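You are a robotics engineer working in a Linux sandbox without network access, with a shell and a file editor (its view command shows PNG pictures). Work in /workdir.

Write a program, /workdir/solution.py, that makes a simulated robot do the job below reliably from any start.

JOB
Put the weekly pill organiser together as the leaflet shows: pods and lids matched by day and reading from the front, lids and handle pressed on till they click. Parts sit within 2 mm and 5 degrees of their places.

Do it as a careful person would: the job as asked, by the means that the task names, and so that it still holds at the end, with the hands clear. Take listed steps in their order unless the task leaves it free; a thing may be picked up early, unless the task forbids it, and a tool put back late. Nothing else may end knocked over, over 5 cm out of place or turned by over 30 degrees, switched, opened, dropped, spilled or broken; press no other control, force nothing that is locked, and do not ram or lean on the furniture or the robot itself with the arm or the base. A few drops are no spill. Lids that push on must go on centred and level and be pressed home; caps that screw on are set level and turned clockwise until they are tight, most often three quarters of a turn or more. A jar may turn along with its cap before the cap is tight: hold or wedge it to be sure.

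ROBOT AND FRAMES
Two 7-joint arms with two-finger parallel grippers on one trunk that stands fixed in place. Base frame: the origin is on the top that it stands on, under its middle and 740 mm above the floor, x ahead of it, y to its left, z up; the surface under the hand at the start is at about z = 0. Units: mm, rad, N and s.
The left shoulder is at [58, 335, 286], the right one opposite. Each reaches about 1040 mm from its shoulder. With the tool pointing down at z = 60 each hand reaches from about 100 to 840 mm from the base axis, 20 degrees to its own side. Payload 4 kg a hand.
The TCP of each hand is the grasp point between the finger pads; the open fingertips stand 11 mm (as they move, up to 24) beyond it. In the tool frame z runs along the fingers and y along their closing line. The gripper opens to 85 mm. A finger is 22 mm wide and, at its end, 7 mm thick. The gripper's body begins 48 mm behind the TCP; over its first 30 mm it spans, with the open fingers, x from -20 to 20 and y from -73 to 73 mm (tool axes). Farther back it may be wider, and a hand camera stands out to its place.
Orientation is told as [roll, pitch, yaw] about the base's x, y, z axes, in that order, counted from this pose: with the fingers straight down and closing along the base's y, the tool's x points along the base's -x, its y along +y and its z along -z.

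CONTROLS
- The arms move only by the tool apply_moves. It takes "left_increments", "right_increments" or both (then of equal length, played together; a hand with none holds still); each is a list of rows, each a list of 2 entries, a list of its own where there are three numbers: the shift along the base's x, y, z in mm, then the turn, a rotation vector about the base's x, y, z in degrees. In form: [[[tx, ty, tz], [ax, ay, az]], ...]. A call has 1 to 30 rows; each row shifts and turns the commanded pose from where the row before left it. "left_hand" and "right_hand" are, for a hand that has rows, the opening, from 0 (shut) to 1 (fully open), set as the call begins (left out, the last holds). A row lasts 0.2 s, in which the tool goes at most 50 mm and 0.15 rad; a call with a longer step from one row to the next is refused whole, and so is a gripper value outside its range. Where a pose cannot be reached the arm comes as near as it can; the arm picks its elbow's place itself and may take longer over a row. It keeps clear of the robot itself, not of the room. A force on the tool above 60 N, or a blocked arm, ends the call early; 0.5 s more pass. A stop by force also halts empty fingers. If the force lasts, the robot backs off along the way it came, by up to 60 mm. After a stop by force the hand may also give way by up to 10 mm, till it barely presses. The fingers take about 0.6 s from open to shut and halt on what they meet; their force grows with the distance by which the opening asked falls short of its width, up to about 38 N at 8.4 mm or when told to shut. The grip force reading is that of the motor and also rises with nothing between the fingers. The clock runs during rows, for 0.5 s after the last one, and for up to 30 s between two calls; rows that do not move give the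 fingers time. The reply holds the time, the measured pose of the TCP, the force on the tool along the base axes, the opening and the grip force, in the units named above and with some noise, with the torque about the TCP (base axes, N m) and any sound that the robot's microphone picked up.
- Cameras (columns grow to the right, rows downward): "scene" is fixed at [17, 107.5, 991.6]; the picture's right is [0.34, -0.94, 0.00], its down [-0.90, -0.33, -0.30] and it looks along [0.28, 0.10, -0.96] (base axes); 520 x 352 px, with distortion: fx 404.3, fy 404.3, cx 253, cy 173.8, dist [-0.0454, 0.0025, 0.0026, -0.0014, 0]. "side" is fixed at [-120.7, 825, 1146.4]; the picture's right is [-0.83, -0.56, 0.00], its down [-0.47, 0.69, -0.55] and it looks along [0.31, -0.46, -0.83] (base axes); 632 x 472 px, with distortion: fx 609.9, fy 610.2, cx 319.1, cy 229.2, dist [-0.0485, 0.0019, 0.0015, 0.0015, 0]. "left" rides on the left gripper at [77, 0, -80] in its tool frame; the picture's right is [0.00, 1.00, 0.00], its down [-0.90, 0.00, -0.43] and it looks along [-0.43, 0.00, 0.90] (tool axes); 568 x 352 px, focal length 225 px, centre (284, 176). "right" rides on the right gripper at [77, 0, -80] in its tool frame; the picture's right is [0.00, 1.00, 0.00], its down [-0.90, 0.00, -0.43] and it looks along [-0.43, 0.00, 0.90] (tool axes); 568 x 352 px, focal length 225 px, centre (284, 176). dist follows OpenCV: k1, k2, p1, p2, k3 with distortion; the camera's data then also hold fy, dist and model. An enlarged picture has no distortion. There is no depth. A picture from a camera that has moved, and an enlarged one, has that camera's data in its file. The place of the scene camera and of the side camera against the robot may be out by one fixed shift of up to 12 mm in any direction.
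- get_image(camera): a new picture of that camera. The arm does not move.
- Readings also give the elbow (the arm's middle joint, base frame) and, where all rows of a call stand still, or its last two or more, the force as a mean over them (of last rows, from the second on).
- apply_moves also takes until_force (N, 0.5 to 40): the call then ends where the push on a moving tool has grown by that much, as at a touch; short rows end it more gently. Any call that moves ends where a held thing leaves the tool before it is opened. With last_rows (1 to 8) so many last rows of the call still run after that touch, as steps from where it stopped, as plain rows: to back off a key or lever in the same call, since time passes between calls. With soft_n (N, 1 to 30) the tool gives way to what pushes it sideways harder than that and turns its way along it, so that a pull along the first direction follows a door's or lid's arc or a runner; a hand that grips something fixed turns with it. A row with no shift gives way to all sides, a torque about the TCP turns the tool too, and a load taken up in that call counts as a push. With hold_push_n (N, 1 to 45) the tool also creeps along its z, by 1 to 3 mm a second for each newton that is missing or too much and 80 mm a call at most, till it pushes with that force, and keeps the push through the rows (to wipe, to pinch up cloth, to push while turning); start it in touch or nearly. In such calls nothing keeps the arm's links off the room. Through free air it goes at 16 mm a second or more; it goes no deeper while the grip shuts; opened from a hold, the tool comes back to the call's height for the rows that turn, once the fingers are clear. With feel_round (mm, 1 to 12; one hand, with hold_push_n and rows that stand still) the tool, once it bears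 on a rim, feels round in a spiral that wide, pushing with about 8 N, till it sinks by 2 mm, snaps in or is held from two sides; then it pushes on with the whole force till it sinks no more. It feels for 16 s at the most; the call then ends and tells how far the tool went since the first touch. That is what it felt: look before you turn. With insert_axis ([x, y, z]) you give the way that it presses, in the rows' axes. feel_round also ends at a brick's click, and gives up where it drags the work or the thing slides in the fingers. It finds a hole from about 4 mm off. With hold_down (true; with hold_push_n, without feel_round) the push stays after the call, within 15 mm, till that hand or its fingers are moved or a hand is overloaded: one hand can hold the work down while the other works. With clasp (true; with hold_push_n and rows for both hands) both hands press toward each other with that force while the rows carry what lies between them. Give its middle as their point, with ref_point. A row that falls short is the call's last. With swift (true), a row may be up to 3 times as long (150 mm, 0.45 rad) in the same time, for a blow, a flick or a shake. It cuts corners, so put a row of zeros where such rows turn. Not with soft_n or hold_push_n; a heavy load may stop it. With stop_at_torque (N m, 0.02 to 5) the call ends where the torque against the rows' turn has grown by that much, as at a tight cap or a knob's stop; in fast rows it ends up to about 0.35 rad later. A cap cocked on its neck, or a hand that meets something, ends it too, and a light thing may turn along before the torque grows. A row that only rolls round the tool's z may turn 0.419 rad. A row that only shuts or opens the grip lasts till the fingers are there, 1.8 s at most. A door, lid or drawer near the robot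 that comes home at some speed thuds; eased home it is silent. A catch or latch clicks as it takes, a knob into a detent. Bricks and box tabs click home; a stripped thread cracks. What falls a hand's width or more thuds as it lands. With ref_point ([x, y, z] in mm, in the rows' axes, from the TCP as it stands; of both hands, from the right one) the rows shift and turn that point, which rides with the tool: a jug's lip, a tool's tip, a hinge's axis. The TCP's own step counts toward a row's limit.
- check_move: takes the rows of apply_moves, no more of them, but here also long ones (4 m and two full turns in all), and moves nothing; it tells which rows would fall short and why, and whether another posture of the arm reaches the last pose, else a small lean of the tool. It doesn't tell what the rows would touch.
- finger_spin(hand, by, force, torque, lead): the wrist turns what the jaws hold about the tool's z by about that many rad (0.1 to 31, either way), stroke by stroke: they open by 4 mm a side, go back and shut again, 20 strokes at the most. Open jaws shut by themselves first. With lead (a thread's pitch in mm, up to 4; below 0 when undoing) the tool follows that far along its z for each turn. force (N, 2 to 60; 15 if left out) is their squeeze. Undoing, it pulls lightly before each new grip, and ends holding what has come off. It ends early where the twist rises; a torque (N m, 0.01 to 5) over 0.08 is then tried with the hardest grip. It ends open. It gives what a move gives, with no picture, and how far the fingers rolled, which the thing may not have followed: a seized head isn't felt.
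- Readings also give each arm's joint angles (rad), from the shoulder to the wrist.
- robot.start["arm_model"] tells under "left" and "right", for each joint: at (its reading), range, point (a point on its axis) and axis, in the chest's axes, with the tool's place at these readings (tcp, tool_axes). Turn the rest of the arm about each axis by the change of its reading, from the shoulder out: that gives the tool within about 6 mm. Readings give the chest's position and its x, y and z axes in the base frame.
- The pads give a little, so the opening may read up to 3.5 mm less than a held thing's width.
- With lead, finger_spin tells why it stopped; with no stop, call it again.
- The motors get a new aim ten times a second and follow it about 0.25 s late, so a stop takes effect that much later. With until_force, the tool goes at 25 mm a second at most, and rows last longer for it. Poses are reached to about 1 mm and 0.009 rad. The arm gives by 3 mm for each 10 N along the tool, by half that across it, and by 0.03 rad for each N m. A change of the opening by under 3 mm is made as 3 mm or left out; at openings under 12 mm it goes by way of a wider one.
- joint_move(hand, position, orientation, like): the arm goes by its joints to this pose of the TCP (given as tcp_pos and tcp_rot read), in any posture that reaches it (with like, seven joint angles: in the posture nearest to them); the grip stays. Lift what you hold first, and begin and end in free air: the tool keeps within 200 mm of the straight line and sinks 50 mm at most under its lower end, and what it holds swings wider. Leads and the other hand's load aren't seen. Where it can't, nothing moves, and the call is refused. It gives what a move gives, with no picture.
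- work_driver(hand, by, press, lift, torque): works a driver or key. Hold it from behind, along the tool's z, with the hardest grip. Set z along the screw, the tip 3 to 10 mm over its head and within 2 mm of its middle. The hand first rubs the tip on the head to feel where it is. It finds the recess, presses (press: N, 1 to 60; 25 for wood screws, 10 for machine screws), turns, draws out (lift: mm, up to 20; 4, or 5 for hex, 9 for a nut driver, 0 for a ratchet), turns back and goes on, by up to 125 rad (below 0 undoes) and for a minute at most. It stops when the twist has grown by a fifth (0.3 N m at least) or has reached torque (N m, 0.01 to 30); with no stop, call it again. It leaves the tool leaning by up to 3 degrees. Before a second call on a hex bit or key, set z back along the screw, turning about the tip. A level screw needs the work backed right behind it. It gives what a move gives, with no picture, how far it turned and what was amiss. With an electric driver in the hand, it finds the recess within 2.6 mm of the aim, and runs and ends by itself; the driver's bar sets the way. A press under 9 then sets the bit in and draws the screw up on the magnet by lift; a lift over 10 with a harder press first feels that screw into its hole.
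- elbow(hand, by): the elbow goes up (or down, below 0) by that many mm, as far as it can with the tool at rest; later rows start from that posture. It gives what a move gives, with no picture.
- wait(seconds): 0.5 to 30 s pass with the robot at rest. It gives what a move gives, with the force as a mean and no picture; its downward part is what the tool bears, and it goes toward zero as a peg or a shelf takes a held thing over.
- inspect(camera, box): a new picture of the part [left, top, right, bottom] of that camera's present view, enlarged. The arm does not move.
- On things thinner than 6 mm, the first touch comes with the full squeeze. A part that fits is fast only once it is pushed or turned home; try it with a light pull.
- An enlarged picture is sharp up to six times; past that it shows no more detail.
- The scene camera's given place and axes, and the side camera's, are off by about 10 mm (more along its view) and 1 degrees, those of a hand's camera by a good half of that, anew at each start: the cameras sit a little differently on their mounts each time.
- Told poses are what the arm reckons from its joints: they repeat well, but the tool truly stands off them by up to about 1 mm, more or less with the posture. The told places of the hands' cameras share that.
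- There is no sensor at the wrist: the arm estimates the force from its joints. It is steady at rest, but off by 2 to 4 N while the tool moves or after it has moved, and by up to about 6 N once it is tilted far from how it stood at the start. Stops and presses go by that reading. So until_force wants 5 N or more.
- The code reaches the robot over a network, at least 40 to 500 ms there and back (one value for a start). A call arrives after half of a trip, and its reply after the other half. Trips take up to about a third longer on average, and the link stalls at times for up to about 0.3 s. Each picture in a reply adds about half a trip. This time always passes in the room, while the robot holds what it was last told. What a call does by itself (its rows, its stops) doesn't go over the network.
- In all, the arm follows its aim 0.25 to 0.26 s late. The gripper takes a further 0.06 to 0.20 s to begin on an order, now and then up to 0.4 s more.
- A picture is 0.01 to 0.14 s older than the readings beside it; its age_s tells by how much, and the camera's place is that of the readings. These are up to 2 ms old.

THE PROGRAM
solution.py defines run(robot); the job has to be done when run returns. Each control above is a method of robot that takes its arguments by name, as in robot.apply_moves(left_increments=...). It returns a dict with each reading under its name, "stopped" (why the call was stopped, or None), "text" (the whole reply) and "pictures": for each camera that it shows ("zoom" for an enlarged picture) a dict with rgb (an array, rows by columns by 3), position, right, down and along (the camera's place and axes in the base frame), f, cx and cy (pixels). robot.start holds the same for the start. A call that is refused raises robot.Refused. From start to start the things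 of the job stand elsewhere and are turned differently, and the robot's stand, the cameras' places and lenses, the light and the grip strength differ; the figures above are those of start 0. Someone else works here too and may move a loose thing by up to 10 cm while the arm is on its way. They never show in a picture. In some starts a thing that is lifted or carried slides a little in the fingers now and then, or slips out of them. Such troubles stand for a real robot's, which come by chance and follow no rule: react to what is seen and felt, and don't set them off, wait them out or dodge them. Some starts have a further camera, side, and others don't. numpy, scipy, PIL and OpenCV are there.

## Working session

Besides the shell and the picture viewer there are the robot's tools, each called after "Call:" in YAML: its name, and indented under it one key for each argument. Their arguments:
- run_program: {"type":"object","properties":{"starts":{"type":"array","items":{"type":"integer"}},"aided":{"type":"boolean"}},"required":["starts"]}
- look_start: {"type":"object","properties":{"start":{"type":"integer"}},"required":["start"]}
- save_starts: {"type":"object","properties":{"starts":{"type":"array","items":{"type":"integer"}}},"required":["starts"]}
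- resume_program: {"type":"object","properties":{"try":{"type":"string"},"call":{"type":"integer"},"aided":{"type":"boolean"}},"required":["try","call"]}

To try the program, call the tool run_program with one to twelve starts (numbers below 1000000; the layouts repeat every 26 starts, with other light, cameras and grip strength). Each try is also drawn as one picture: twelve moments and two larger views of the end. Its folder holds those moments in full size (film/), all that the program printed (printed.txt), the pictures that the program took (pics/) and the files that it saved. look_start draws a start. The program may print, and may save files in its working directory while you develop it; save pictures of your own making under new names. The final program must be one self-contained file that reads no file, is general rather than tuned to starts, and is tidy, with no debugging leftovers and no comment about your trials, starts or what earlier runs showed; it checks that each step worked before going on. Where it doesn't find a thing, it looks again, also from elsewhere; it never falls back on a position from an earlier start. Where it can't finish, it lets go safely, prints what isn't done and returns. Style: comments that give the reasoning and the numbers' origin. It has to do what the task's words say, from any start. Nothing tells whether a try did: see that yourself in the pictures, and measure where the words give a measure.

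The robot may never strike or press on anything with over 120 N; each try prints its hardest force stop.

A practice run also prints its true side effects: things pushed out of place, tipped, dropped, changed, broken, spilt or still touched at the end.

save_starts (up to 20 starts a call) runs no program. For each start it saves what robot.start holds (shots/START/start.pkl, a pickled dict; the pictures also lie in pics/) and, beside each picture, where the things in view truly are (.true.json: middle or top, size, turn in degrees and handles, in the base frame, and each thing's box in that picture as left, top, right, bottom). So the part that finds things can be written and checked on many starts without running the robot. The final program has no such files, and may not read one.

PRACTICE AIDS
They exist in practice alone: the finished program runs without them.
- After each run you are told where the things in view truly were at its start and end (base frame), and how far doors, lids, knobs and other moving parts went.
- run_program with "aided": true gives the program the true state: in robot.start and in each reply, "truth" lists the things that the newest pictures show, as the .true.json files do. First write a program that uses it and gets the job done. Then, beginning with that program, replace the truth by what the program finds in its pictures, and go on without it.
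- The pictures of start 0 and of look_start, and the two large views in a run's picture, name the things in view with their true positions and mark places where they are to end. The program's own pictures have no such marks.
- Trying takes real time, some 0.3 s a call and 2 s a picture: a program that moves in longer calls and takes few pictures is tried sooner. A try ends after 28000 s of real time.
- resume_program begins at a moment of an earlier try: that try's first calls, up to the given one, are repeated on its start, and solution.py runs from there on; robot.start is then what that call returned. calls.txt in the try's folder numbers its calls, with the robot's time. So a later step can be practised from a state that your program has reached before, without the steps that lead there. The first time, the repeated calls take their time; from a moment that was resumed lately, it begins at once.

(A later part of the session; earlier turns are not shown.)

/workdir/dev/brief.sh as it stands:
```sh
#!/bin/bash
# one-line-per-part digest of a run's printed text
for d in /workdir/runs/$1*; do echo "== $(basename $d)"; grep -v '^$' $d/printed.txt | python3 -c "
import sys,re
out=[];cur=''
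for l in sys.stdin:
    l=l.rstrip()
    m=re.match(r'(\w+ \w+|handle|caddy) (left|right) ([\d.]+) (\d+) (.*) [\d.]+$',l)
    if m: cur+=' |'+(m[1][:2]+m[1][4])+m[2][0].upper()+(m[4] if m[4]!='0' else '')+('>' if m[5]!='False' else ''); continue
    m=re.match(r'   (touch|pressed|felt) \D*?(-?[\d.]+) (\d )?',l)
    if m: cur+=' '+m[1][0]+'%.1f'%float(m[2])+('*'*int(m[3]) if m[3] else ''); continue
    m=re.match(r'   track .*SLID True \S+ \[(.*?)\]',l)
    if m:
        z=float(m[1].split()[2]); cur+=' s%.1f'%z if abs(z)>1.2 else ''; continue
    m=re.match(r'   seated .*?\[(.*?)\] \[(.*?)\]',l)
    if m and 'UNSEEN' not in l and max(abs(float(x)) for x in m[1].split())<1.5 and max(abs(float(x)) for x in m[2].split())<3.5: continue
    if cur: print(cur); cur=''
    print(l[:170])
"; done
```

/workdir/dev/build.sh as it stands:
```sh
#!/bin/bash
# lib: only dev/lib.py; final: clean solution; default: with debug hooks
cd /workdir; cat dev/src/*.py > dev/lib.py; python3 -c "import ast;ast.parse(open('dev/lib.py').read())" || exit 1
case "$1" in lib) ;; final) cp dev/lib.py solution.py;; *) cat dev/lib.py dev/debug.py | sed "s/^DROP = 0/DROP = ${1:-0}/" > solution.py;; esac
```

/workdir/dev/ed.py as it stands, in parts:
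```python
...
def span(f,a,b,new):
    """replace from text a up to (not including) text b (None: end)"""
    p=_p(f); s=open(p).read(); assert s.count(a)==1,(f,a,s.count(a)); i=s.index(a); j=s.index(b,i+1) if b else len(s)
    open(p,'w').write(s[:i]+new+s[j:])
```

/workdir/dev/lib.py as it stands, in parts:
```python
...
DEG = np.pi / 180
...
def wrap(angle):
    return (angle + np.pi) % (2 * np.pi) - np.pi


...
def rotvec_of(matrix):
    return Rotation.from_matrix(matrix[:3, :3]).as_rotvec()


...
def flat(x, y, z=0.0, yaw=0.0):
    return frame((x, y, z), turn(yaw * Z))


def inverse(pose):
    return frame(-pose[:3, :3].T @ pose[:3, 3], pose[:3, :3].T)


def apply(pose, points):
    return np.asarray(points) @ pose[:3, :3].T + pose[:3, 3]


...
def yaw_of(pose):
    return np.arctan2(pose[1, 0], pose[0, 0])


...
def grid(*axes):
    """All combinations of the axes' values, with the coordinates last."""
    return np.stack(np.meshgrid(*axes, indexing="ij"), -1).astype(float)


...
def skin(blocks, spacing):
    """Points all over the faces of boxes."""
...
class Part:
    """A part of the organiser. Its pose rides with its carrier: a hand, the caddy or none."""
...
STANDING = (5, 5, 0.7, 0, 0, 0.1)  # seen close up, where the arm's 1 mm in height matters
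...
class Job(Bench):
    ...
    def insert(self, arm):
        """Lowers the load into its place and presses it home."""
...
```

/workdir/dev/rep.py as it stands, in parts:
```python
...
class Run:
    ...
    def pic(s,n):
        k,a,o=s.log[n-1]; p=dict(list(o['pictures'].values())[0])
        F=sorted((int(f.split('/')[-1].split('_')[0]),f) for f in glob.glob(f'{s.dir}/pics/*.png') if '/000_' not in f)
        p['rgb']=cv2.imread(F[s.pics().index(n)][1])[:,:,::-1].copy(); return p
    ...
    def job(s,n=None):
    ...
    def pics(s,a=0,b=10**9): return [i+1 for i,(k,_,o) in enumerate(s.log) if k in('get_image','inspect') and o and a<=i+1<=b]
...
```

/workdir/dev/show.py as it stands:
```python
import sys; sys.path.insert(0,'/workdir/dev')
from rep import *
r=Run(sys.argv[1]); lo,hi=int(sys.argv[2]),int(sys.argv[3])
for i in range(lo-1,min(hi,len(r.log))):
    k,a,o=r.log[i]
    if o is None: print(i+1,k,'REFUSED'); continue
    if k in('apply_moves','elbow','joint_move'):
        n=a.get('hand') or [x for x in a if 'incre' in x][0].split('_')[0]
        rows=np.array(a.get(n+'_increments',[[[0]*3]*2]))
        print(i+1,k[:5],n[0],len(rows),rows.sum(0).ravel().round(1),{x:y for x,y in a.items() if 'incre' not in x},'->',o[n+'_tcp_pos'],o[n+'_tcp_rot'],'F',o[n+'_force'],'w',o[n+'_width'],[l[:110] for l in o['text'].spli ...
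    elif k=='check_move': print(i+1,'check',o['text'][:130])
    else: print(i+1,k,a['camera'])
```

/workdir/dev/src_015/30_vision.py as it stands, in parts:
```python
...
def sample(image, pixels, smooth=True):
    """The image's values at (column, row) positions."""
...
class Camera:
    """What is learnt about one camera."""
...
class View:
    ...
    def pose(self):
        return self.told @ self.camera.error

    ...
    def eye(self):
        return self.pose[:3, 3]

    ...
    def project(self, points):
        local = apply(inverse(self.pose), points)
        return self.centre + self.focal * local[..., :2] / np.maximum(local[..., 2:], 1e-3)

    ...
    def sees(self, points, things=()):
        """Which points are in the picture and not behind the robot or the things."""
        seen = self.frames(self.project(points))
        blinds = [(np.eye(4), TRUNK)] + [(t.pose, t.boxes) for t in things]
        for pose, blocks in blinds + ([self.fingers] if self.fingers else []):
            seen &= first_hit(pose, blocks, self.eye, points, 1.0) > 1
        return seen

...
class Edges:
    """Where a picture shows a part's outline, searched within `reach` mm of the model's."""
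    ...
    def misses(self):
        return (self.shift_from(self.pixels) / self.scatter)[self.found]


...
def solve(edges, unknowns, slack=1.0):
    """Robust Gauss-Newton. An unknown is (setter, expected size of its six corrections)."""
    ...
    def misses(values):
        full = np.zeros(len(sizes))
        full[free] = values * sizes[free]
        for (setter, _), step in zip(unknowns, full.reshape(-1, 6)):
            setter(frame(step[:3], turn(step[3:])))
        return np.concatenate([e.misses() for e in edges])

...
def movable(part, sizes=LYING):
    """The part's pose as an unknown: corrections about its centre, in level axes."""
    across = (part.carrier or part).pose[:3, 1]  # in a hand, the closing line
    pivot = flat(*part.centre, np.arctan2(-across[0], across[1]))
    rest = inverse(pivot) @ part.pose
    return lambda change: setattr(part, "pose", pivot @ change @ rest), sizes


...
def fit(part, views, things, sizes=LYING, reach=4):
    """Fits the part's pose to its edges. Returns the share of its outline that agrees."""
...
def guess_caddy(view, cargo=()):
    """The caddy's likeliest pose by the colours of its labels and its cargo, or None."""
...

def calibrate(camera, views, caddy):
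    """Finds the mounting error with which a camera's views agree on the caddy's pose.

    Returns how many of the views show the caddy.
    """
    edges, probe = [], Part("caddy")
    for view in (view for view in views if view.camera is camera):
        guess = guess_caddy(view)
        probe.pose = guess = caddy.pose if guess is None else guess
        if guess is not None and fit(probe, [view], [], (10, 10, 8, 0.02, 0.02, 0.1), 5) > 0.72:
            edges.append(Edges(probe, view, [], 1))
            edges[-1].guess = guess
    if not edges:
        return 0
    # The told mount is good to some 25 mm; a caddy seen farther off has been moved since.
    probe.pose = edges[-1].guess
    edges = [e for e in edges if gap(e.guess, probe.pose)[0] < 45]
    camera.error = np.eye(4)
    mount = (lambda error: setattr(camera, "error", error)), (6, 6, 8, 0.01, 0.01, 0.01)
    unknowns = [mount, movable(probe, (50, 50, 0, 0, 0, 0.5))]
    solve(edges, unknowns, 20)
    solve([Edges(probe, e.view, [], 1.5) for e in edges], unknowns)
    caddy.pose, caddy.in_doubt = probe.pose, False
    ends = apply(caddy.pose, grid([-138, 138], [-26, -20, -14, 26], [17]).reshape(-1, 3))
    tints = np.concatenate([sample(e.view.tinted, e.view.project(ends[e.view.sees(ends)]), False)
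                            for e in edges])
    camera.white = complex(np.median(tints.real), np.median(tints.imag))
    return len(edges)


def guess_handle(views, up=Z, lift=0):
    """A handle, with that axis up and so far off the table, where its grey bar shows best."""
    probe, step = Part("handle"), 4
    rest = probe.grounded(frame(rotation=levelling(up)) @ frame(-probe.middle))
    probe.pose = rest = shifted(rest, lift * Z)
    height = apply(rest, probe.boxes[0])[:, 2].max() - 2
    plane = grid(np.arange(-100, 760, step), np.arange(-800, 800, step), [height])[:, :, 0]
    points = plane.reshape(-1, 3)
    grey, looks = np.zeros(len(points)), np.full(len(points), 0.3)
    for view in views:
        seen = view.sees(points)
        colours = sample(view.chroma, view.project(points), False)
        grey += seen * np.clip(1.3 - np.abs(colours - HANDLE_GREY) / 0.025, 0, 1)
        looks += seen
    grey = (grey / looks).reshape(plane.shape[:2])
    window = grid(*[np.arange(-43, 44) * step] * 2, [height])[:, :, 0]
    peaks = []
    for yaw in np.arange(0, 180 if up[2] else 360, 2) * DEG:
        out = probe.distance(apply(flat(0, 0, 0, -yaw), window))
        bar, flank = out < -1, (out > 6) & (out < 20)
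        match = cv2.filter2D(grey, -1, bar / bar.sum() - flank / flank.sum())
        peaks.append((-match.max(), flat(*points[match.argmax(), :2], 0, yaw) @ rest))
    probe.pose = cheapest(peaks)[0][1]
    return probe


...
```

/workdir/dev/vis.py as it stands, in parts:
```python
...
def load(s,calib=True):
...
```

View /workdir/dev/a.png

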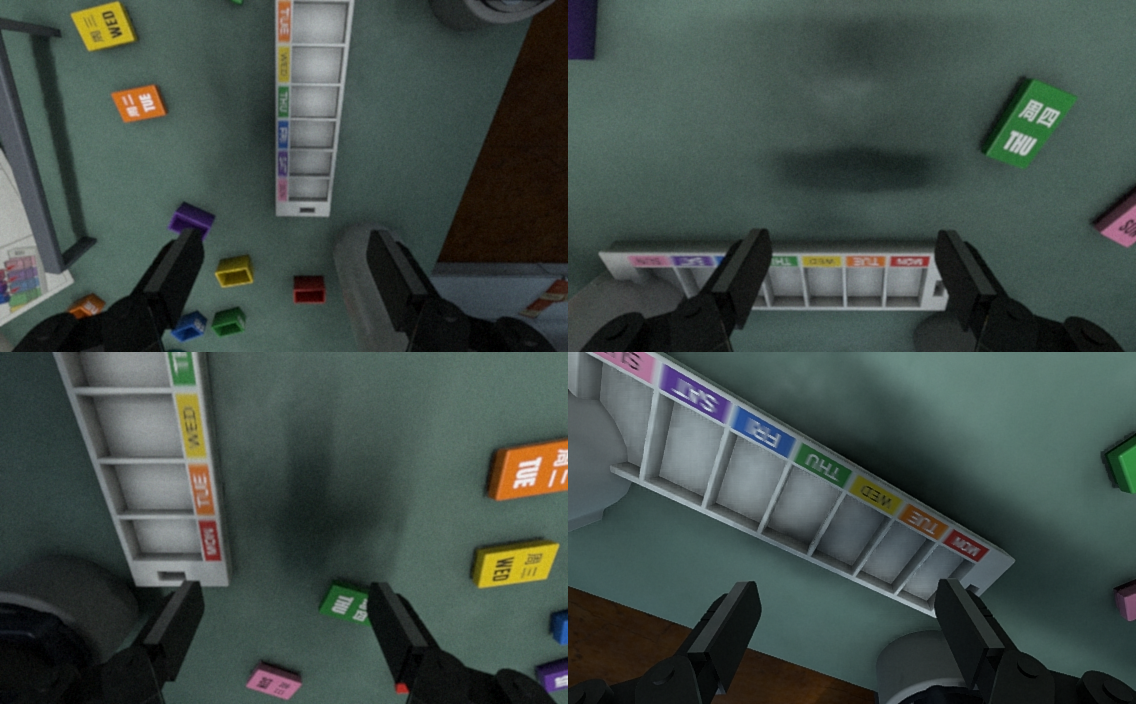

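```bash
cd /workdir/dev; cat ed.py; cat > /tmp/e.py <<'E'
from ed import *
span('30','def calibrate(','def guess_handle(','''def calibrate(camera, views, caddy):
    """Finds the mounting error with which a camera's views agree on the caddy's pose.

    Returns how many of the views do.
    """
    edges, guesses, probe = [], [], Part("caddy")
    for view in (view for view in views if view.camera is camera):
        guess = guess_caddy(view)
        probe.pose = guess = caddy.pose if guess is None else guess
        if guess is not None and fit(probe, [view], [], (10, 10, 8, 0.02, 0.02, 0.1), 5) > 0.72:
            edges.append(Edges(probe, view, [], 1))
            guesses.append(guess)
    if not edges:
        return 0
    mount = (lambda error: setattr(camera, "error", error)), (6, 6, 8, 0.01, 0.01, 0.01)

    def misfit(moved_at):
        """Solves for a caddy that someone has moved before that view, if it isn't the first."""
        camera.error, unknowns = np.eye(4), [mount]
        for i, e in enumerate(edges):
            if i in (0, moved_at):
                placed = Part("caddy")
                placed.pose = guesses[i]
                unknowns.append(movable(placed, (50, 50, 0, 0, 0, 0.5)))
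            e.part = placed
        for slack in (20, 5, 1):
            solve(edges, unknowns, slack)
        return sum(np.log1p(e.misses() ** 2).mean() for e in edges) + 0.5 * (moved_at > 0)

    misfit(min(range(len(edges)), key=misfit))
    edges = [e for e in edges if np.mean(np.abs(e.misses()) < 2.5) > 0.8]
    tints = []
    for e in edges:
        caddy.pose, caddy.in_doubt = e.part.pose, False
        ends = apply(caddy.pose, grid([-138, 138], [-26, -20, -14, 26], [17]).reshape(-1, 3))
        tints += list(sample(e.view.tinted, e.view.project(ends[e.view.sees(ends)]), False))
    if tints:
        camera.white = complex(np.median(np.real(tints)), np.median(np.imag(tints)))
    return len(edges)


''')
E
PYTHONPATH=. python3 /tmp/e.py; ./build.sh lib; grep -n "def guess_handle" -B3 src/30_vision.py
cat > /workdir/dev/caltest.py <<'E'
import sys; sys.path.insert(0,'/workdir/dev')
from rep import *
import glob
def one(d):
    r=Run(d.split('/')[-1]); out=[]
    end=int([l for l in open(d+'/printed.txt') if l.startswith('survey')][0].split()[1])
    for name in ('left','right'):
        cam=Camera(); E0=r.d['cams'][name][0]
        V=[]
        for n in r.pics(0,end):
            if r.log[n-1][1]['camera']==name: v=r.view(n); v.camera=cam; V.append(v)
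        cad=Part('caddy'); t=time.time()
        k=[calibrate(cam,V[:m],cad) for m in (4,7,99)]
        res=[]
        for v in V[-6:]:
            p=Part('caddy'); p.pose=cad.pose; s=fit(p,[v],[],(5,5,5,0,0,.1)); res.append('%.1f/%.1f'%(np.hypot(*(p.pose-cad.pose)[:2,3]),p.pose[2,3]))
        out.append(f"{d[-2:]} {name[0]} {k} new {cam.error[:3,3].round(1)} {(rotvec_of(cam.error)/DEG).round(2)} old {E0[:3,3].round(1)} {(rotvec_of(E0)/DEG).round(2)} {' '.join(res)} {time.time()-t:.0f}s")
    return '\n'.join(out)
from multiprocessing import Pool
with Pool(2) as p:
    for o in p.imap(one,sorted(glob.glob('/workdir/runs/'+sys.argv[1]+'*'))): print(o)
E
OMP_NUM_THREADS=1 python3 caltest.py 015
```

```text
import glob
def _p(f): return glob.glob('/workdir/dev/src/'+f+'*')[0] if f[0].isdigit() else '/workdir/dev/'+f
def sub(f,*pairs):
    p=_p(f); s=open(p).read()
    for a,b in zip(pairs[::2],pairs[1::2]):
        assert s.count(a)==1,(f,a,s.count(a)); s=s.replace(a,b)
    open(p,'w').write(s)
def span(f,a,b,new):
    """replace from text a up to (not including) text b (None: end)"""
    p=_p(f); s=open(p).read(); assert s.count(a)==1,(f,a,s.count(a)); i=s.index(a); j=s.index(b,i+1) if b else len(s)
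    open(p,'w').write(s[:i]+new+s[j:])
412-    return len(edges)
413-
414-
415:def guess_handle(views, up=Z, lift=0):
26 l [4, 7, 10] new [-2.3  2.5  1.1] [-0.54  0.58  0.12] old [-2.3  2.5  1.1] [-0.54  0.58  0.12] 0.1/-0.2 0.1/0.0 0.3/0.1 0.1/0.0 0.0/-0.2 0.2/-0.2 7s
26 r [0, 3, 9] new [1.9 1.3 3.2] [-0.18  0.11  0.17] old [1.9 1.3 3.2] [-0.18  0.11  0.16] 0.0/-0.2 0.1/0.2 0.0/0.5 0.1/-0.3 0.2/-0.1 0.2/0.2 4s
28 l [3, 7, 10] new [-4.  -1.9 -0.9] [-0.22  0.47 -0.03] old [-4.1 -1.7 -0.9] [-0.17  0.52 -0.  ] 0.7/-0.2 0.1/-0.1 0.2/-0.3 0.1/0.1 0.2/0.3 0.0/0.0 7s
28 r [3, 7, 10] new [-2.3 -1.  -7.2] [-0.38 -0.05 -0.81] old [-2.3 -0.7 -7.2] [-0.31 -0.05 -0.85] 0.1/0.1 0.2/0.3 0.4/-0.2 0.2/-0.2 0.2/-0.2 0.1/0.1 6s
30 l [2, 5, 10] new [  3.3   1.4 -11.9] [-0.61  0.15 -0.19] old [  3.3   1.4 -11.9] [-0.6   0.16 -0.15] 0.2/-0.7 0.2/-0.7 1.0/0.6 0.5/-0.6 0.3/0.1 0.3/-0.2 7s
30 r [3, 6, 10] new [-0.3  2.5  3.4] [-0.23 -0.07  0.37] old [-0.3  2.4  3.6] [-0.25 -0.08  0.38] 0.2/-0.1 0.1/0.0 0.1/-0.6 0.2/-0.1 0.2/0.0 0.1/0.0 4s
31 l [1, 4, 8] new [-2.6  8.4  2.7] [0.85 0.15 0.04] old [-2.6  8.4  2.7] [0.84 0.15 0.04] 0.2/0.0 0.2/-0.2 0.2/-0.3 0.2/-0.1 0.2/-0.1 0.1/0.1 6s
31 r [2, 6, 10] new [ 1.7 -3.3  0. ] [0.17 0.23 0.38] old [ 1.7 -3.3  0. ] [0.17 0.23 0.38] 0.3/-0.4 0.1/-0.0 0.1/0.0 0.1/0.2 0.2/-0.1 0.2/-0.1 7s
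32 l [2, 5, 7] new [-0.5 -3.7 -1.3] [-0.03 -0.28 -0.37] old [ 5.2  1.5 -1.1] [ 1.72 -0.17 -0.36] 2.2/-1.8 1.6/-1.8 0.4/0.2 1.6/-0.5 0.1/0.0 0.1/-0.0 4s
32 r [2, 7, 10] new [ 1.3 -1.   6.6] [0.15 0.51 0.58] old [ 1.4 -1.1  6.5] [0.13 0.59 0.27] 2.3/-0.9 2.2/8.2 6.8/-10.8 0.0/0.1 0.1/-0.3 0.1/0.0 4s
39 l [1, 6, 9] new [ 2.7 -1.6  9.1] [-0.29 -0.57 -0.03] old [ 2.7 -1.6  9.1] [-0.29 -0.57 -0.03] 0.2/-0.6 0.1/0.3 0.1/-0.1 0.1/-0.0 0.1/0.1 0.1/-0.2 6s
39 r [1, 4, 7] new [ -0.1  -0.1 -13.9] [ 0.03 -0.08  0.07] old [  0.   -0.2 -13.9] [ 0.   -0.13  0.11] 0.1/0.0 0.1/0.0 0.2/0.3 0.1/-0.0 0.1/-0.5 0.0/0.1 5s
45 l [1, 6, 9] new [-3.5  2.7  4.3] [-0.09 -0.51  0.3 ] old [-3.6  2.2  4.4] [-0.23 -0.56  0.54] 0.1/-0.3 0.2/0.0 0.4/-0.5 0.4/-0.4 0.1/-0.1 0.2/-0.2 4s
45 r [4, 7, 9] new [ 2.6 -1.5  0. ] [-0.21 -0.25 -0.35] old [ 2.4 -1.4 -0.2] [-0.18 -0.19 -0.34] 0.1/-0.2 0.1/-0.0 0.2/-0.0 0.3/-0.2 0.2/-0.2 0.2/0.1 6s
46 l [4, 7, 10] new [-4.1 -0.1 -1.9] [0.16 0.24 0.09] old [-3.7 -0.2 -2.2] [0.13 0.17 0.03] 0.8/0.0 0.5/0.1 0.5/0.3 0.2/0.1 0.1/-0.1 0.3/-0.1 7s
46 r [1, 5, 8] new [1.8 0.3 4. ] [0.28 0.13 0.26] old [1.8 0.2 4.1] [0.24 0.1  0.3 ] 0.4/0.4 0.2/-0.1 0.2/0.2 0.1/0.0 0.2/0.1 0.1/-0.4 5s
47 l [4, 7, 11] new [ 2.2 -1.4 -1.5] [0.35 0.02 0.08] old [ 2.1 -1.4 -1.5] [0.37 0.03 0.12] 0.1/-0.2 0.1/0.0 0.1/0.0 0.3/-0.1 0.1/-0.0 0.2/-0.1 7s
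47 r [3, 7, 10] new [-3.9  1.   3.9] [-0.61  0.28 -0.14] old [-3.9  1.   3.9] [-0.61  0.28 -0.14] 0.1/-0.2 0.3/0.1 0.1/0.5 0.1/-0.1 0.1/0.1 0.1/-0.0 6s
48 l [1, 4, 9] new [ 3.7 -7.4 13.3] [ 0.18 -0.28  0.53] old [ 3.8 -7.5 13.4] [ 0.15 -0.27  0.48] 0.2/-0.1 0.1/0.1 0.2/-0.3 0.2/0.1 0.2/-0.0 0.3/0.2 5s
48 r [4, 7, 10] new [ 0.7 -0.6 -5.6] [ 0.09 -0.24 -0.41] old [ 0.6 -0.5 -5.7] [ 0.11 -0.22 -0.41] 0.3/0.2 0.0/-0.0 0.1/-0.1 0.0/-0.1 0.2/0.0 0.3/-0.2 5s
49 l [3, 7, 10] new [-0.4  3.2 -9.4] [-0.32  0.12  0.36] old [-0.4  3.2 -9.4] [-0.32  0.12  0.36] 0.2/-0.2 0.2/0.1 0.1/-0.0 0.1/0.0 0.1/0.1 0.1/-0.0 4s
49 r [2, 6, 9] new [-3.4  0.9 10.7] [-0.05  0.43  0.68] old [-3.4  0.9 10.8] [-0.05  0.43  0.68] 0.2/-0.1 0.2/0.1 0.2/0.0 0.2/-0.2 0.2/-0.1 0.2/-0.2 4s
50 l [1, 4, 7] new [ 4.4  1.  -6.3] [ 0.19 -0.2  -0.22] old [ 4.4  1.  -6.3] [ 0.19 -0.2  -0.22] 0.2/-0.0 0.1/0.1 0.2/-0.1 0.2/0.0 0.1/0.3 0.1/-0.1 4s
50 r [2, 6, 9] new [ 1.6 -4.7  5.7] [ 0.15 -0.12 -0.1 ] old [ 1.7 -4.6  5.7] [ 0.18 -0.14 -0.14] 0.1/-0.3 0.4/-0.5 0.3/-0.1 0.3/-0.2 0.2/-0.0 0.2/-0.0 5s
```

```bash
cd /workdir/dev; ./brief.sh 015_start48; grep -v '^$' ../runs/015_start48/printed.txt | tail -62 | cut -c1-200
```

```text
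== 015_start48
survey 82 168.4 missing []
 |MOpR24 t-0.3 |TUpL t0.5 |WEpR12 t0.1 |THpR t-0.2 |FRpR t0.3 |SApR t0.0 |SUpR t-0.2 |MOlR12 s-1.9 t0.1 p-0.6 f-1.1 p-3.7* |TUlR s-1.3 t1.0 p-0.8* |WElL s-2.0 t0.7 p-1.2* |THlL
THU lid: the fingers met something on their way down
   fallen 399 THU lid 0.99 [ 358. -153.    5.] up [ 0. -0.  1.] []
 |THlL
THU lid: the fingers met something on their way down
   fallen 433 THU lid 0.99 [ 358. -153.    5.] up [-0.  0.  1.] []
 |THlL
THU lid: the fingers met something on their way down
   fallen 468 THU lid 0.99 [ 358. -154.    5.] up [ 0. -0.  1.] []
 |THlL s-1.9 t-0.2 p-1.6* |FRlR t1.4 p-0.2* |SAlR t0.5 p-0.6* |SUlL s-1.8 t0.1 p-1.5* |halL s-2.7 t11.7 p11.5 f10.3 p10.1 t10.3 p10.1 f8.9 p8.8 s1.2 t8.7 p8.4 f7.4 p6.9
handle: the handle doesn't go in
 s2.7 |halL s-1.8 t11.8 p11.6 f10.4 p10.0 t10.3 p10.1 f8.9 p8.7 s1.4 t8.8 p8.6 f7.7 p7.6
handle: the handle doesn't go in
 s2.9 |halL s-1.5 t11.8 p11.6 f10.3 p10.2 t9.9 p9.7 f8.6 p8.4 t8.9 p8.6 f-4.3*
The organiser is together.
END {'check_move': 170, 'apply_moves': 401, 'joint_move': 10, 'get_image': 85, 'elbow': 9, 'inspect': 54} cpu 73
   track 485 THU lid SLID True 0.83 [-1.95  0.   -1.91] [0.   1.27 0.21]
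   touch THU lid -0.23 0 [ 0.86 -0.01]
   pressed THU lid -1.63 1 [ 0.56 -0.41]
FRI lid right 50.0 0 False 814.5
   touch FRI lid 1.37 0 [0.75 0.27]
   pressed FRI lid -0.23 1 [1.15 0.77]
SAT lid right 50.0 0 False 852.1
   touch SAT lid 0.49 0 [0.9  0.86]
   pressed SAT lid -0.61 1 [1.1  0.76]
SUN lid left 50.0 0 False 891.5
   track 564 SUN lid SLID True 0.77 [-1.04  0.04 -1.81] [0.   2.4  0.15]
   touch SUN lid 0.14 0 [ 0.97 -0.34]
   pressed SUN lid -1.46 1 [ 0.77 -0.44]
handle left 20.0 0 False 930.3
   track 587 handle SLID True 0.78 [ 0.01 -0.1  -2.72] [ 0.   -0.13  0.03]
   touch handle 11.7 0 [ 0.41 -0.48]
   pressed handle 11.5 0 [ 0.41 -0.68]
   felt handle 10.3 0 [-3.29 -0.28]
   pressed handle 10.1 0 [-3.69 -0.28]
   touch handle 10.31 0 [ 0.26 -0.61]
   pressed handle 10.11 0 [ 0.16 -0.91]
   felt handle 8.91 0 [-3.44 -0.71]
   pressed handle 8.81 0 [-3.24 -0.21]
   track 609 handle SLID True 0.76 [-0.02 -0.05  1.23] [ 0.   -0.84  0.16]
   touch handle 8.66 0 [ 0.69 -0.59]
   pressed handle 8.36 0 [ 0.49 -0.99]
   felt handle 7.36 0 [-2.31 -1.69]
   pressed handle 6.86 0 [-2.81 -0.59]
handle: the handle doesn't go in
   track 621 handle SLID True 0.75 [ 0.06 -0.31  2.67] [ 0.    1.23 -0.11]
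handle left 20.0 0 False 1063.7
   track 642 handle SLID True 0.73 [ 0.01  0.25 -1.77] [ 0.   -0.77  0.18]
   touch handle 11.82 0 [-0.11 -0.83]
   pressed handle 11.62 0 [-0.11 -0.83]
   felt handle 10.42 0 [-2.91 -1.63]
   pressed handle 10.02 0 [-2.81  0.17]
   touch handle 10.27 0 [-0.04 -0.59]
   pressed handle 10.07 0 [ 0.26 -0.69]
   felt handle 8.87 0 [-3.04 -0.59]
   pressed handle 8.67 0 [-3.24 -0.49]
   track 664 handle SLID True 0.77 [-0.02  0.45  1.44] [-0.   -0.68 -0.11]
   touch handle 8.84 0 [ 0.6  -0.45]
   pressed handle 8.64 0 [ 0.8  -0.65]
   felt handle 7.74 0 [-2.5  -0.25]
   pressed handle 7.64 0 [-2.5   0.25]
handle: the handle doesn't go in
   track 676 handle SLID True 0.73 [ 0.03 -0.04  2.88] [-0.    0.73 -0.11]
handle left 20.0 0 False 1195.5
   track 696 handle SLID True 0.74 [ 0.    0.33 -1.49] [ 0.   -0.86  0.23]
   touch handle 11.78 0 [ 0.22 -0.58]
   pressed handle 11.58 0 [ 0.32 -0.68]
   felt handle 10.28 0 [-2.68 -0.98]
   pressed handle 10.18 0 [-2.98 -0.68]
   touch handle 9.89 0 [ 0.15 -0.84]
   pressed handle 9.69 0 [ 0.55 -0.84]
   felt handle 8.59 0 [-2.75 -1.44]
   pressed handle 8.39 0 [-2.65 -1.14]
   touch handle 8.89 0 [-0.09  0.09]
   pressed handle 8.59 0 [-0.09 -0.21]
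   felt handle -4.31 1 [-2.09 -4.61]
The organiser is together.
END {'check_move': 170, 'apply_moves': 401, 'joint_move': 10, 'get_image': 85, 'elbow': 9, 'inspect': 54} cpu 73
```

```bash
cd /workdir/dev; python3 show.py 015_start48 372 384 | cut -c1-330; python3 show.py 015_start48 474 490 | cut -c1-330;  python3 show.py 015_start48 578 600 | cut -c1-420
```

```text
372 check every row is in reach
373 apply l 11 [ -26.4  -43.1 -103.    -0.     0.    64.9] {} -> [358.2, -153.2, 66.8] [0.0, -0.004, 2.185] F [-0.4, -0.8, -1.9] w 59.8 []
374 get_image left
375 apply l 4 [  0.4  -0.3 -25.   -0.   -0.   -0.2] {} -> [358.3, -153.0, 41.9] [0.0, -0.003, 2.176] F [-0.6, -1.5, -1.1] w 59.8 []
376 apply l 5 [  0.    0.  -14.7   0.    0.   -0. ] {'until_force': 7} -> [358.6, -154.0, 36.9] [-0.002, -0.002, 2.176] F [-1.5, -1.5, 1.3] w 59.8 ['stopped in row 5 (left hand): the force on the tool changed by as much as was asked; the commanded pose now li']
377 apply l 4 [ 0.   0.  -9.6  0.   0.  -0. ] {'until_force': 7} -> [358.7, -153.9, 36.6] [-0.009, 0.002, 2.178] F [-1.6, -1.1, 1.7] w 59.8 ['stopped in row 3 (left hand): the force on the tool changed by as much as was asked; the commanded pose now li']
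378 apply l 1 [0. 0. 0. 0. 0. 0.] {'left_hand': 0.8211764705882353} -> [358.6, -153.9, 36.5] [-0.002, -0.005, 2.177] F [-0.9, -0.7, 0.8] w 70.0 []
379 apply l 2 [ 0.  0. 40.  0.  0.  0.] {} -> [358.0, -153.8, 76.8] [0.0, 0.0, 2.177] F [0.3, 0.2, -1.1] w 70.0 []
380 get_image left
381 check every row is in reach
382 apply l 5 [-25.   43.3 123.4  -0.   -0.   -4.7] {} -> [333.8, -109.7, 200.2] [0.005, 0.002, 2.102] F [-0.8, 0.7, -0.3] w 70.0 []
383 get_image left
384 check every row is in reach
474 apply l 1 [0. 0. 0. 0. 0. 0.] {'left_hand': 0.7058823529411765} -> [407.6, -152.9, 169.8] [0.0, -0.001, -0.002] F [-0.1, -0.9, -1.6] w 59.8 []
475 check every row is in reach
476 apply l 19 [ -50.7   -0.2 -102.9    0.     0.   124.9] {} -> [357.4, -152.8, 67.0] [0.002, -0.005, 2.183] F [-0.6, -1.1, 0.5] w 59.8 []
477 get_image left
478 apply l 4 [  1.   -0.3 -25.1  -0.    0.   -0.3] {} -> [358.1, -153.5, 41.7] [0.002, -0.005, 2.182] F [0.5, -1.4, 0.2] w 59.8 []
479 apply l 5 [  0.    0.  -14.7   0.   -0.   -0. ] {'until_force': 7} -> [358.0, -153.5, 27.0] [0.002, -0.005, 2.182] F [-1.3, -1.7, 0.2] w 59.8 []
480 apply l 1 [0. 0. 0. 0. 0. 0.] {'left_hand': 0.0} -> [358.0, -153.0, 28.2] [0.005, -0.002, 2.173] F [-1.1, 0.3, -0.4] w 50.0 []
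481 apply l 3 [ 0.  0. 40.  0.  0.  0.] {} -> [358.2, -153.7, 67.9] [0.005, -0.002, 2.173] F [-1.3, -0.6, -0.6] w 50.0 []
482 check every row is in reach
483 apply l 13 [-79.8 191.2  28.1  -0.   -0.  -77.5] {} -> [279.3, 37.2, 95.5] [0.002, 0.002, 0.822] F [-0.2, -0.6, 0.1] w 50.0 []
484 get_image left
485 inspect left
486 apply l 7 [-14.5 -15.2 -25.9  -0.9   0.9  -0.3] {} -> [264.4, 22.7, 69.4] [0.005, 0.024, 0.822] F [-1.4, -0.3, 1.0] w 50.0 []
487 apply l 5 [  0.   0. -15.   0.   0.  -0.] {'until_force': 7} -> [264.7, 22.1, 57.7] [0.005, 0.023, 0.822] F [-1.6, -0.3, 2.1] w 50.0 ['stopped in row 5 (left hand): the force on the tool changed by as much as was asked; the commanded pose now li']
488 apply l 2 [ 0.   0.  -3.3  0.   0.  -0. ] {'until_force': 7} -> [265.0, 21.9, 57.2] [0.003, 0.023, 0.822] F [-2.2, 0.6, 7.6] w 50.0 []
489 apply l 8 [0. 0. 0. 0. 0. 0.] {'hold_push_n': 28, 'insert_axis': [0, 0, -1]} -> [264.7, 21.5, 55.8] [0.0, 0.017, 0.822] F [-4.2, 1.9, 29.8] w 50.0 ['heard: snap']
490 apply l 1 [0. 0. 0. 0. 0. 0.] {'left_hand': 0.7058823529411765} -> [264.7, 21.6, 56.4] [0.002, 0.017, 0.822] F [-1.8, -1.2, -0.7] w 59.8 []
578 check every row is in reach
579 apply l 4 [-15.4 -88.7   0.    0.   -0.   -0. ] {} -> [448.2, 12.6, 111.3] [-0.005, -0.002, 1.396] F [-3.2, 0.1, 1.1] w 30.1 []
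580 get_image left
581 apply l 3 [ -1.9   0.4 -16.    0.   -0.    2. ] {} -> [446.3, 13.3, 95.0] [-0.003, 0.0, 1.435] F [-0.8, -0.3, 0.6] w 30.1 []
582 apply l 8 [  0.   0. -24.  -0.   0.   0.] {'until_force': 7} -> [446.1, 13.2, 71.3] [-0.003, 0.0, 1.435] F [-1.3, 1.0, 1.8] w 30.1 []
583 apply l 1 [0. 0. 0. 0. 0. 0.] {'left_hand': 0.0} -> [446.0, 13.4, 71.8] [-0.003, 0.0, 1.435] F [-0.3, -0.2, 0.4] w 19.9 []
584 apply l 3 [ 0.  0. 40.  0.  0.  0.] {} -> [446.6, 13.2, 111.3] [-0.003, 0.0, 1.435] F [-0.7, -1.4, -0.8] w 19.9 []
585 check every row is in reach
586 apply l 26 [-181.3    8.2    4.1    0.    -0.   145. ] {} -> [265.6, 21.7, 115.5] [0.0, -0.002, -2.32] F [-0.9, 0.1, -1.1] w 19.9 []
587 get_image left
588 apply l 5 [ -0.8   0.5 -16.4   0.1  -0.1   0.3] {} -> [264.8, 22.2, 99.1] [0.0, -0.004, -2.313] F [-1.1, 0.7, 1.3] w 19.9 []
589 apply l 9 [  0.   0. -25.   0.  -0.   0.] {'until_force': 7} -> [264.9, 21.3, 88.9] [0.0, -0.004, -2.313] F [-2.5, -0.9, -1.7] w 19.9 ['stopped in row 7 (left hand): the force on the tool changed by as much as was asked; the commanded pose now li']
590 apply l 5 [  0.    0.  -14.8   0.   -0.    0. ] {'until_force': 7} -> [265.2, 21.7, 88.8] [0.0, -0.002, -2.311] F [0.3, -1.2, 1.3] w 19.9 ['stopped in row 2 (left hand): the force on the tool changed by as much as was asked; the commanded pose now li']
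591 apply l 8 [0. 0. 0. 0. 0. 0.] {'hold_push_n': 10, 'insert_axis': [0, 0, -1]} -> [265.2, 21.5, 88.6] [0.002, -0.002, -2.313] F [-2.1, 1.5, 10.0] w 19.9 []
592 apply l 8 [0. 0. 0. 0. 0. 0.] {'hold_push_n': 38, 'insert_axis': [0, 0, -1], 'feel_round': 3} -> [261.5, 21.9, 87.4] [0.003, -0.002, -2.313] F [1.3, -2.2, 5.2] w 19.6 ['the left tool went since the first touch: [-3.8, 0.5, -1.1]']
593 apply l 8 [0. 0. 0. 0. 0. 0.] {'hold_push_n': 10, 'insert_axis': [0, 0, -1]} -> [261.1, 21.9, 87.2] [0.0, -0.002, -2.312] F [-0.9, -0.5, 8.3] w 19.6 []
594 apply l 3 [ 0.  0. 40.  0.  0.  0.] {} -> [261.2, 22.8, 124.4] [0.0, -0.002, -2.311] F [-2.4, -0.4, -1.3] w 19.6 []
595 apply l 2 [-0.1 -0.9  2.8  0.  -0.  -0.1] {} -> [260.8, 21.6, 127.1] [0.002, -0.002, -2.312] F [0.3, -0.9, -0.8] w 19.6 []
596 check every row is in reach
597 apply l 2 [  3.7   0.3 -10.1   0.1  -0.1  -0.2] {} -> [264.4, 21.9, 116.5] [-0.004, 0.007, -2.32] F [0.6, -0.8, -1.4] w 19.6 []
598 get_image left
599 apply l 5 [  4.    0.8 -18.1   0.1  -0.    0.3] {} -> [268.4, 22.9, 98.5] [-0.004, 0.005, -2.311] F [0.6, -1.0, 2.0] w 19.6 []
600 apply l 9 [  0.   0. -25.   0.  -0.  -0.] {'until_force': 7} -> [268.6, 22.2, 87.6] [-0.004, 0.004, -2.312] F [-0.3, 0.5, -1.0] w 19.9 ['stopped in row 6 (left hand): the force on the tool changed by as much as was asked; the commanded pose now li']
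```

```bash
cd /workdir/dev; cat > /tmp/a.py <<'E'
import sys; sys.path.insert(0,'/workdir/dev')
from rep import *
r=Run('015_start48')
print(r.pics(370,400))
ims=[r.pic(n)['rgb'][:,:,::-1] for n in (374,383,580,587)]
cv2.imwrite('a.png',np.vstack([np.hstack(ims[:2]),np.hstack(ims[2:])]))
for n in (376,377,589,592): print(r.log[n-1][2]['text'][-900:] if n==376 else '', r.log[n-1][2]['left_ft_torque'], r.log[n-1][2]['left_joint angles'])
E
python3 /tmp/a.py; python3 show.py 015_start48 407 413 | cut -c1-230;  python3 show.py 015_start48 442 447 | cut -c1-230
```

```text
[374, 380, 383, 386, 389, 392, 395, 399]
t: 613.3
left_tcp_pos: [358.6, -154.0, 36.9]
left_tcp_rot: [-0.002, -0.002, 2.176]
left_force: [-1.5, -1.5, 1.3]
left_ft_torque: [0.13, -0.17, 0.1]
left_width: 59.8
left_finger_force: 0.0
left_joint angles: [1.023, 0.897, 0.01, 1.372, -0.007, 0.876, -0.045]
left_elbow: [236.0, 52.0, 548.1]
right_tcp_pos: [328.9, -485.7, 330.9]
right_tcp_rot: [0.007, 0.002, 2.62]
right_force: [1.0, 0.8, 1.1]
right_ft_torque: [-0.09, 0.24, -0.05]
right_width: 59.8
right_finger_force: 0.0
right_joint angles: [-0.325, 0.002, 0.199, 1.782, 0.007, 1.356, 0.0]
right_elbow: [60.1, -336.0, 707.0]
left joints allow a turn about the tool's z of: [3.84, -3.665]
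chest position: [-0.1, 0.1, 285.8]
chest axes: [[1.0, 0.0, 0.0], [0.0, 1.0, 0.0], [0.0, 0.0, 1.0]]
stopped in row 5 (left hand): the force on the tool changed by as much as was asked; the commanded pose now lies on the row's line, as far along as the tool got [0.13, -0.17, 0.1] [1.023, 0.897, 0.01, 1.372, -0.007, 0.876, -0.045]
 [0.1, -0.35, 0.14] [1.028, 0.895, 0.014, 1.377, -0.003, 0.869, -0.052]
 [0.03, -0.31, 0.13] [1.005, 0.48, 0.035, 2.068, -0.033, 0.593, -1.775]
 [0.14, 0.17, 0.1] [1.023, 0.478, 0.047, 2.08, -0.04, 0.581, -1.777]
407 apply l 19 [ -50.3   -0.4 -102.9    0.    -0.   124.9] {} -> [358.2, -154.1, 67.7] [0.003, -0.002, 2.18] F [-0.9, 0.2, 0.7] w 59.8 []
408 get_image left
409 apply l 4 [  0.7  -0.2 -25.1   0.    0.   -0.2] {} -> [358.0, -154.0, 41.7] [0.003, -0.002, 2.178] F [-1.1, -0.1, 1.2] w 59.8 []
410 apply l 5 [ -0.    0.  -14.7  -0.   -0.   -0. ] {'until_force': 7} -> [358.6, -154.9, 36.7] [-0.003, 0.004, 2.18] F [-1.8, -1.3, 2.0] w 59.8 ['stopped in row 5 (left hand): the force on the tool changed by as much as was asked
411 apply l 4 [-0.   0.  -9.4 -0.  -0.  -0. ] {'until_force': 7} -> [358.5, -154.7, 36.3] [-0.007, 0.005, 2.182] F [-0.3, -0.2, 1.0] w 59.8 ['stopped in row 4 (left hand): the force on the tool changed by as much as was asked; the
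412 apply l 1 [0. 0. 0. 0. 0. 0.] {'left_hand': 0.8211764705882353} -> [358.7, -154.6, 36.2] [0.007, 0.002, 2.173] F [0.7, -1.0, -0.5] w 70.0 []
413 apply l 2 [ 0.  0. 40.  0.  0.  0.] {} -> [358.3, -153.8, 76.2] [0.005, 0.004, 2.173] F [0.2, -1.4, 0.4] w 70.0 []
442 get_image left
443 apply l 4 [  0.7  -0.5 -25.1   0.    0.   -0.5] {} -> [358.2, -154.2, 41.8] [0.002, 0.001, 2.17] F [-0.3, 1.2, 1.3] w 59.8 []
444 apply l 5 [ -0.   -0.  -14.7  -0.   -0.    0. ] {'until_force': 7} -> [357.9, -155.3, 35.2] [-0.004, 0.005, 2.173] F [-0.1, -0.9, 1.7] w 59.8 ['stopped in row 5 (left hand): the force on the tool changed by as much as was aske
445 apply l 3 [-0.  -0.  -7.9 -0.  -0.   0. ] {'until_force': 7} -> [358.4, -154.6, 34.3] [-0.005, 0.003, 2.173] F [-0.5, -1.6, -0.1] w 59.8 ['stopped in row 3 (left hand): the force on the tool changed by as much as was asked; th
446 apply l 1 [0. 0. 0. 0. 0. 0.] {'left_hand': 0.8211764705882353} -> [358.5, -154.6, 34.4] [-0.004, 0.003, 2.173] F [-0.2, -1.7, -0.5] w 70.0 []
447 apply l 2 [ 0.  0. 40.  0.  0.  0.] {} -> [357.8, -154.7, 75.2] [0.003, 0.007, 2.173] F [-0.3, -1.0, -0.2] w 70.0 []
```

View /workdir/dev/a.png

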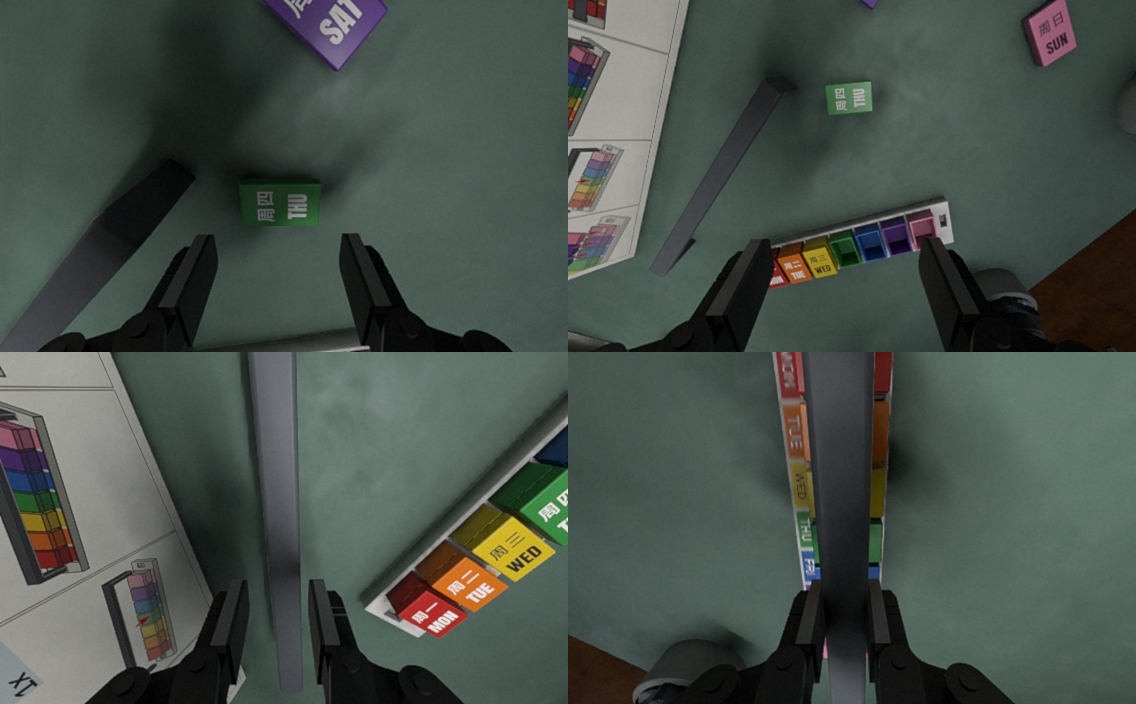

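```bash
cd /workdir/dev; cat truth.py | head -30; ls ../shots | tr '\n' ' '; cat > /tmp/a.py <<'E'
import sys; sys.path.insert(0,'/workdir/dev')
from rep import *
import json,glob
def truth(s):
    o={}
    for f in glob.glob(f'/workdir/shots/{s%26}/pics/*.true.json'):
        d=json.load(open(f)); d=d if isinstance(d,list) else d.get('things',d)
        for t in d: o[t['name']]=t
    return o
r=Run('015_start48'); j=r.job(376); a=[a for a in j.arms if a.name=='left'][0]
h=j.parts[-1]; t=truth(48)['caddy handle']; print(t)
h.pose=flat(*t['centre'][:2],0,t['yaw']*DEG)
P=apply(inverse(a.pose),apply(h.pose,skin(h.boxes[:1],2)))
P=P[P[:,2]<P[:,2].min()+1.5]
for w in (10,15,20,25,30): Q=P[abs(P[:,0])<w]; print(w,Q[abs(Q[:,1]).argmin()])
for d in sorted(glob.glob('/workdir/runs/01[1245]_*')):
    r=Run(d.split('/')[-1]); t=truth(r.s).get('caddy handle')
    E=[e for e in r.ev if e['kind']=='handle' and tuple(e['sizes'])==STANDING]
    if not E or not t: continue
    e=E[0]; T=flat(*t['centre'][:2],0,t['yaw']*DEG)
    D=inverse(T)@e['after']
    eyes=[apply(inverse(T),r.view(v[0]).eye)[0].round(0) for v in e['views']]
    touch=[l.split()[2] for l in open(d+'/printed.txt') if 'touch handle' in l]
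    print(d[-11:],D[:3,3].round(1),round(wrap(2*yaw_of(D))/2/DEG,1),eyes,round(e['score'],2),touch[:3])
E
python3 /tmp/a.py
```

```text
import json,glob
def truth(i):
    d={}
    for f in glob.glob(f'/workdir/shots/{i}/pics/*.true.json'):
        for t in json.load(open(f))['things']: d[t['name']]=t
    return d
if __name__=='__main__':
  for i in range(26):
    d=truth(i)
    def s(n):
        if n not in d: return '   ---   '
        t=d[n]; return '%4d,%4d,%4d'%(t['centre'][0],t['centre'][1],t['yaw'])+('!' if t['tilt'] else '')
    C='red orange yellow green blue purple pink'.split()
    print(i,'caddy',s('pill caddy'),d['pill caddy']['size'],'handle',s('caddy handle'),d['caddy handle']['size'], len(d))
    print('   pods',' | '.join(s(c+' day pod') for c in C))
    print('   lids',' | '.join(s(c+' pod lid') for c in C))
0 1 10 11 12 13 14 15 16 17 18 19 2 20 21 22 23 24 25 3 4 5 6 7 8 9 {'name': 'caddy handle', 'centre': [446.0, 4.0, 32.0], 'size': [284.0, 20.0, 64.0], 'yaw': -100.0, 'tilt': 0, 'foot_top_z': [0.0, 64.0], 'box': [55, 110, 269, 167]}
10 [  9.41 -59.09 -27.  ]
15 [ 13.68 -54.87 -27.02]
20 [ 13.68 -54.87 -27.02]
25 [ 13.68 -54.87 -27.02]
30 [ 13.68 -54.87 -27.02]Traceback (most recent call last):
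  File "/tmp/a.py", line 24, in <module>
    print(d[-11:],D[:3,3].round(1),round(wrap(2*yaw_of(D))/2/DEG,1),eyes,round(e['score'],2),touch[:3])
                                                                               ~^^^^^^^^^
KeyError: 'score'
```

```bash
cd /workdir/dev; sed -i "s/round(e\['score'\],2)/round(e.get('score',0),2),'survey',(inverse(T)@e['before'])[:3,3].round(1)/" /tmp/a.py; python3 /tmp/a.py | tail -n +7
```

```text
/011_start8 [ 2.   0.3 -0.8] 0.1 [np.float64(-168.0), np.float64(-77.0)] 0 survey [ 1.6 -0.5  0. ] ['5.92']
/012_start1 [ 0.8 -0.6  0.1] -0.0 [np.float64(-14.0), np.float64(76.0)] 0.91 survey [0.7 0.2 0. ] ['0.05']
012_start10 [-1.9  0.6  0.7] 0.2 [np.float64(166.0), np.float64(76.0)] 0.93 survey [-0.  -0.5  0. ] ['8.92']
012_start14 [ 0.3 -0.4  0. ] 0.0 [np.float64(-11.0), np.float64(81.0)] 0.94 survey [-1.  -0.4  0. ] ['-1.18']
012_start18 [2.  0.4 0.5] -0.0 [np.float64(-173.0), np.float64(-82.0)] 0.92 survey [-0.5  1.   0. ] ['-0.76']
/012_start3 [ 2.7 -1.6  0.4] -0.1 [np.float64(-162.0), np.float64(-72.0)] 0.93 survey [ 0.2 -0.9  0. ] ['8.58', '-1.78']
014_start11 [2.1 0.4 0.6] 0.0 [np.float64(-166.0), np.float64(-76.0)] 0.91 survey [2.9 0.6 0. ] []
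014_start15 [ 1.5  0.3 -0.3] -0.2 [np.float64(-9.0), np.float64(80.0)] 0.94 survey [1.7 0.8 0. ] ['-3.02']
014_start21 [-0.3  1.2  0.5] -0.1 [np.float64(-14.0), np.float64(76.0)] 0.93 survey [-0.3 -1.8  0. ] []
/014_start9 [-0.7 -0.2  0.1] -0.2 [np.float64(-20.0), np.float64(71.0)] 0.94 survey [-1.3 -0.1  0. ] []
015_start26 [ 3.8  0.1 -0.5] 0.4 [np.float64(-161.0), np.float64(-71.0)] 0.92 survey [ 2.7 -1.2  0. ] ['12.11']
015_start28 [-2.3  1.   0.2] 0.3 [np.float64(171.0), np.float64(81.0)] 0.92 survey [-1.5  0.6  0. ] ['9.56']
015_start30 [ 0.4 -1.2  0.2] -0.0 [np.float64(-9.0), np.float64(82.0)] 0.91 survey [ 0.4 -1.1  0. ] ['1.04']
015_start31 [ 1.9 -0.4 -0.2] -0.4 [np.float64(-160.0), np.float64(-70.0)] 0.93 survey [-0.2  0.4  0. ] ['7.52']
015_start39 [-0.  -0.5  0.3] 0.3 [np.float64(-16.0), np.float64(73.0)] 0.93 survey [-0.7 -1.5  0. ] ['0.49']
015_start45 [ -1.9 -21.7   2. ] -0.0 [np.float64(-18.0), np.float64(72.0)] 0.84 survey [ -0.8 -21.    1.8] ['-0.97']
015_start46 [ 2.   0.4 -0.3] -0.4 [np.float64(-166.0), np.float64(-76.0)] 0.91 survey [-0.7  1.5  0. ] ['-1.46']
015_start47 [1.1 1.7 0.3] -0.0 [np.float64(-16.0), np.float64(78.0)] 0.94 survey [-2.3  1.5 -0.2] ['0.95']
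015_start48 [-9.5 -1.8 -0.2] 2.1 [np.float64(-21.0), np.float64(69.0)] 0.87 survey [-9.4  0.1  0. ] ['11.7', '10.31', '8.66']
015_start49 [ 1.6  0.5 -0. ] -0.5 [np.float64(-163.0), np.float64(-73.0)] 0.9 survey [-0.6  0.7  0. ] ['0.95']
015_start50 [ 0.3  0.4 -0.1] 0.2 [np.float64(-10.0), np.float64(80.0)] 0.93 survey [ 0.7 -0.1  0. ] ['1.16']
```

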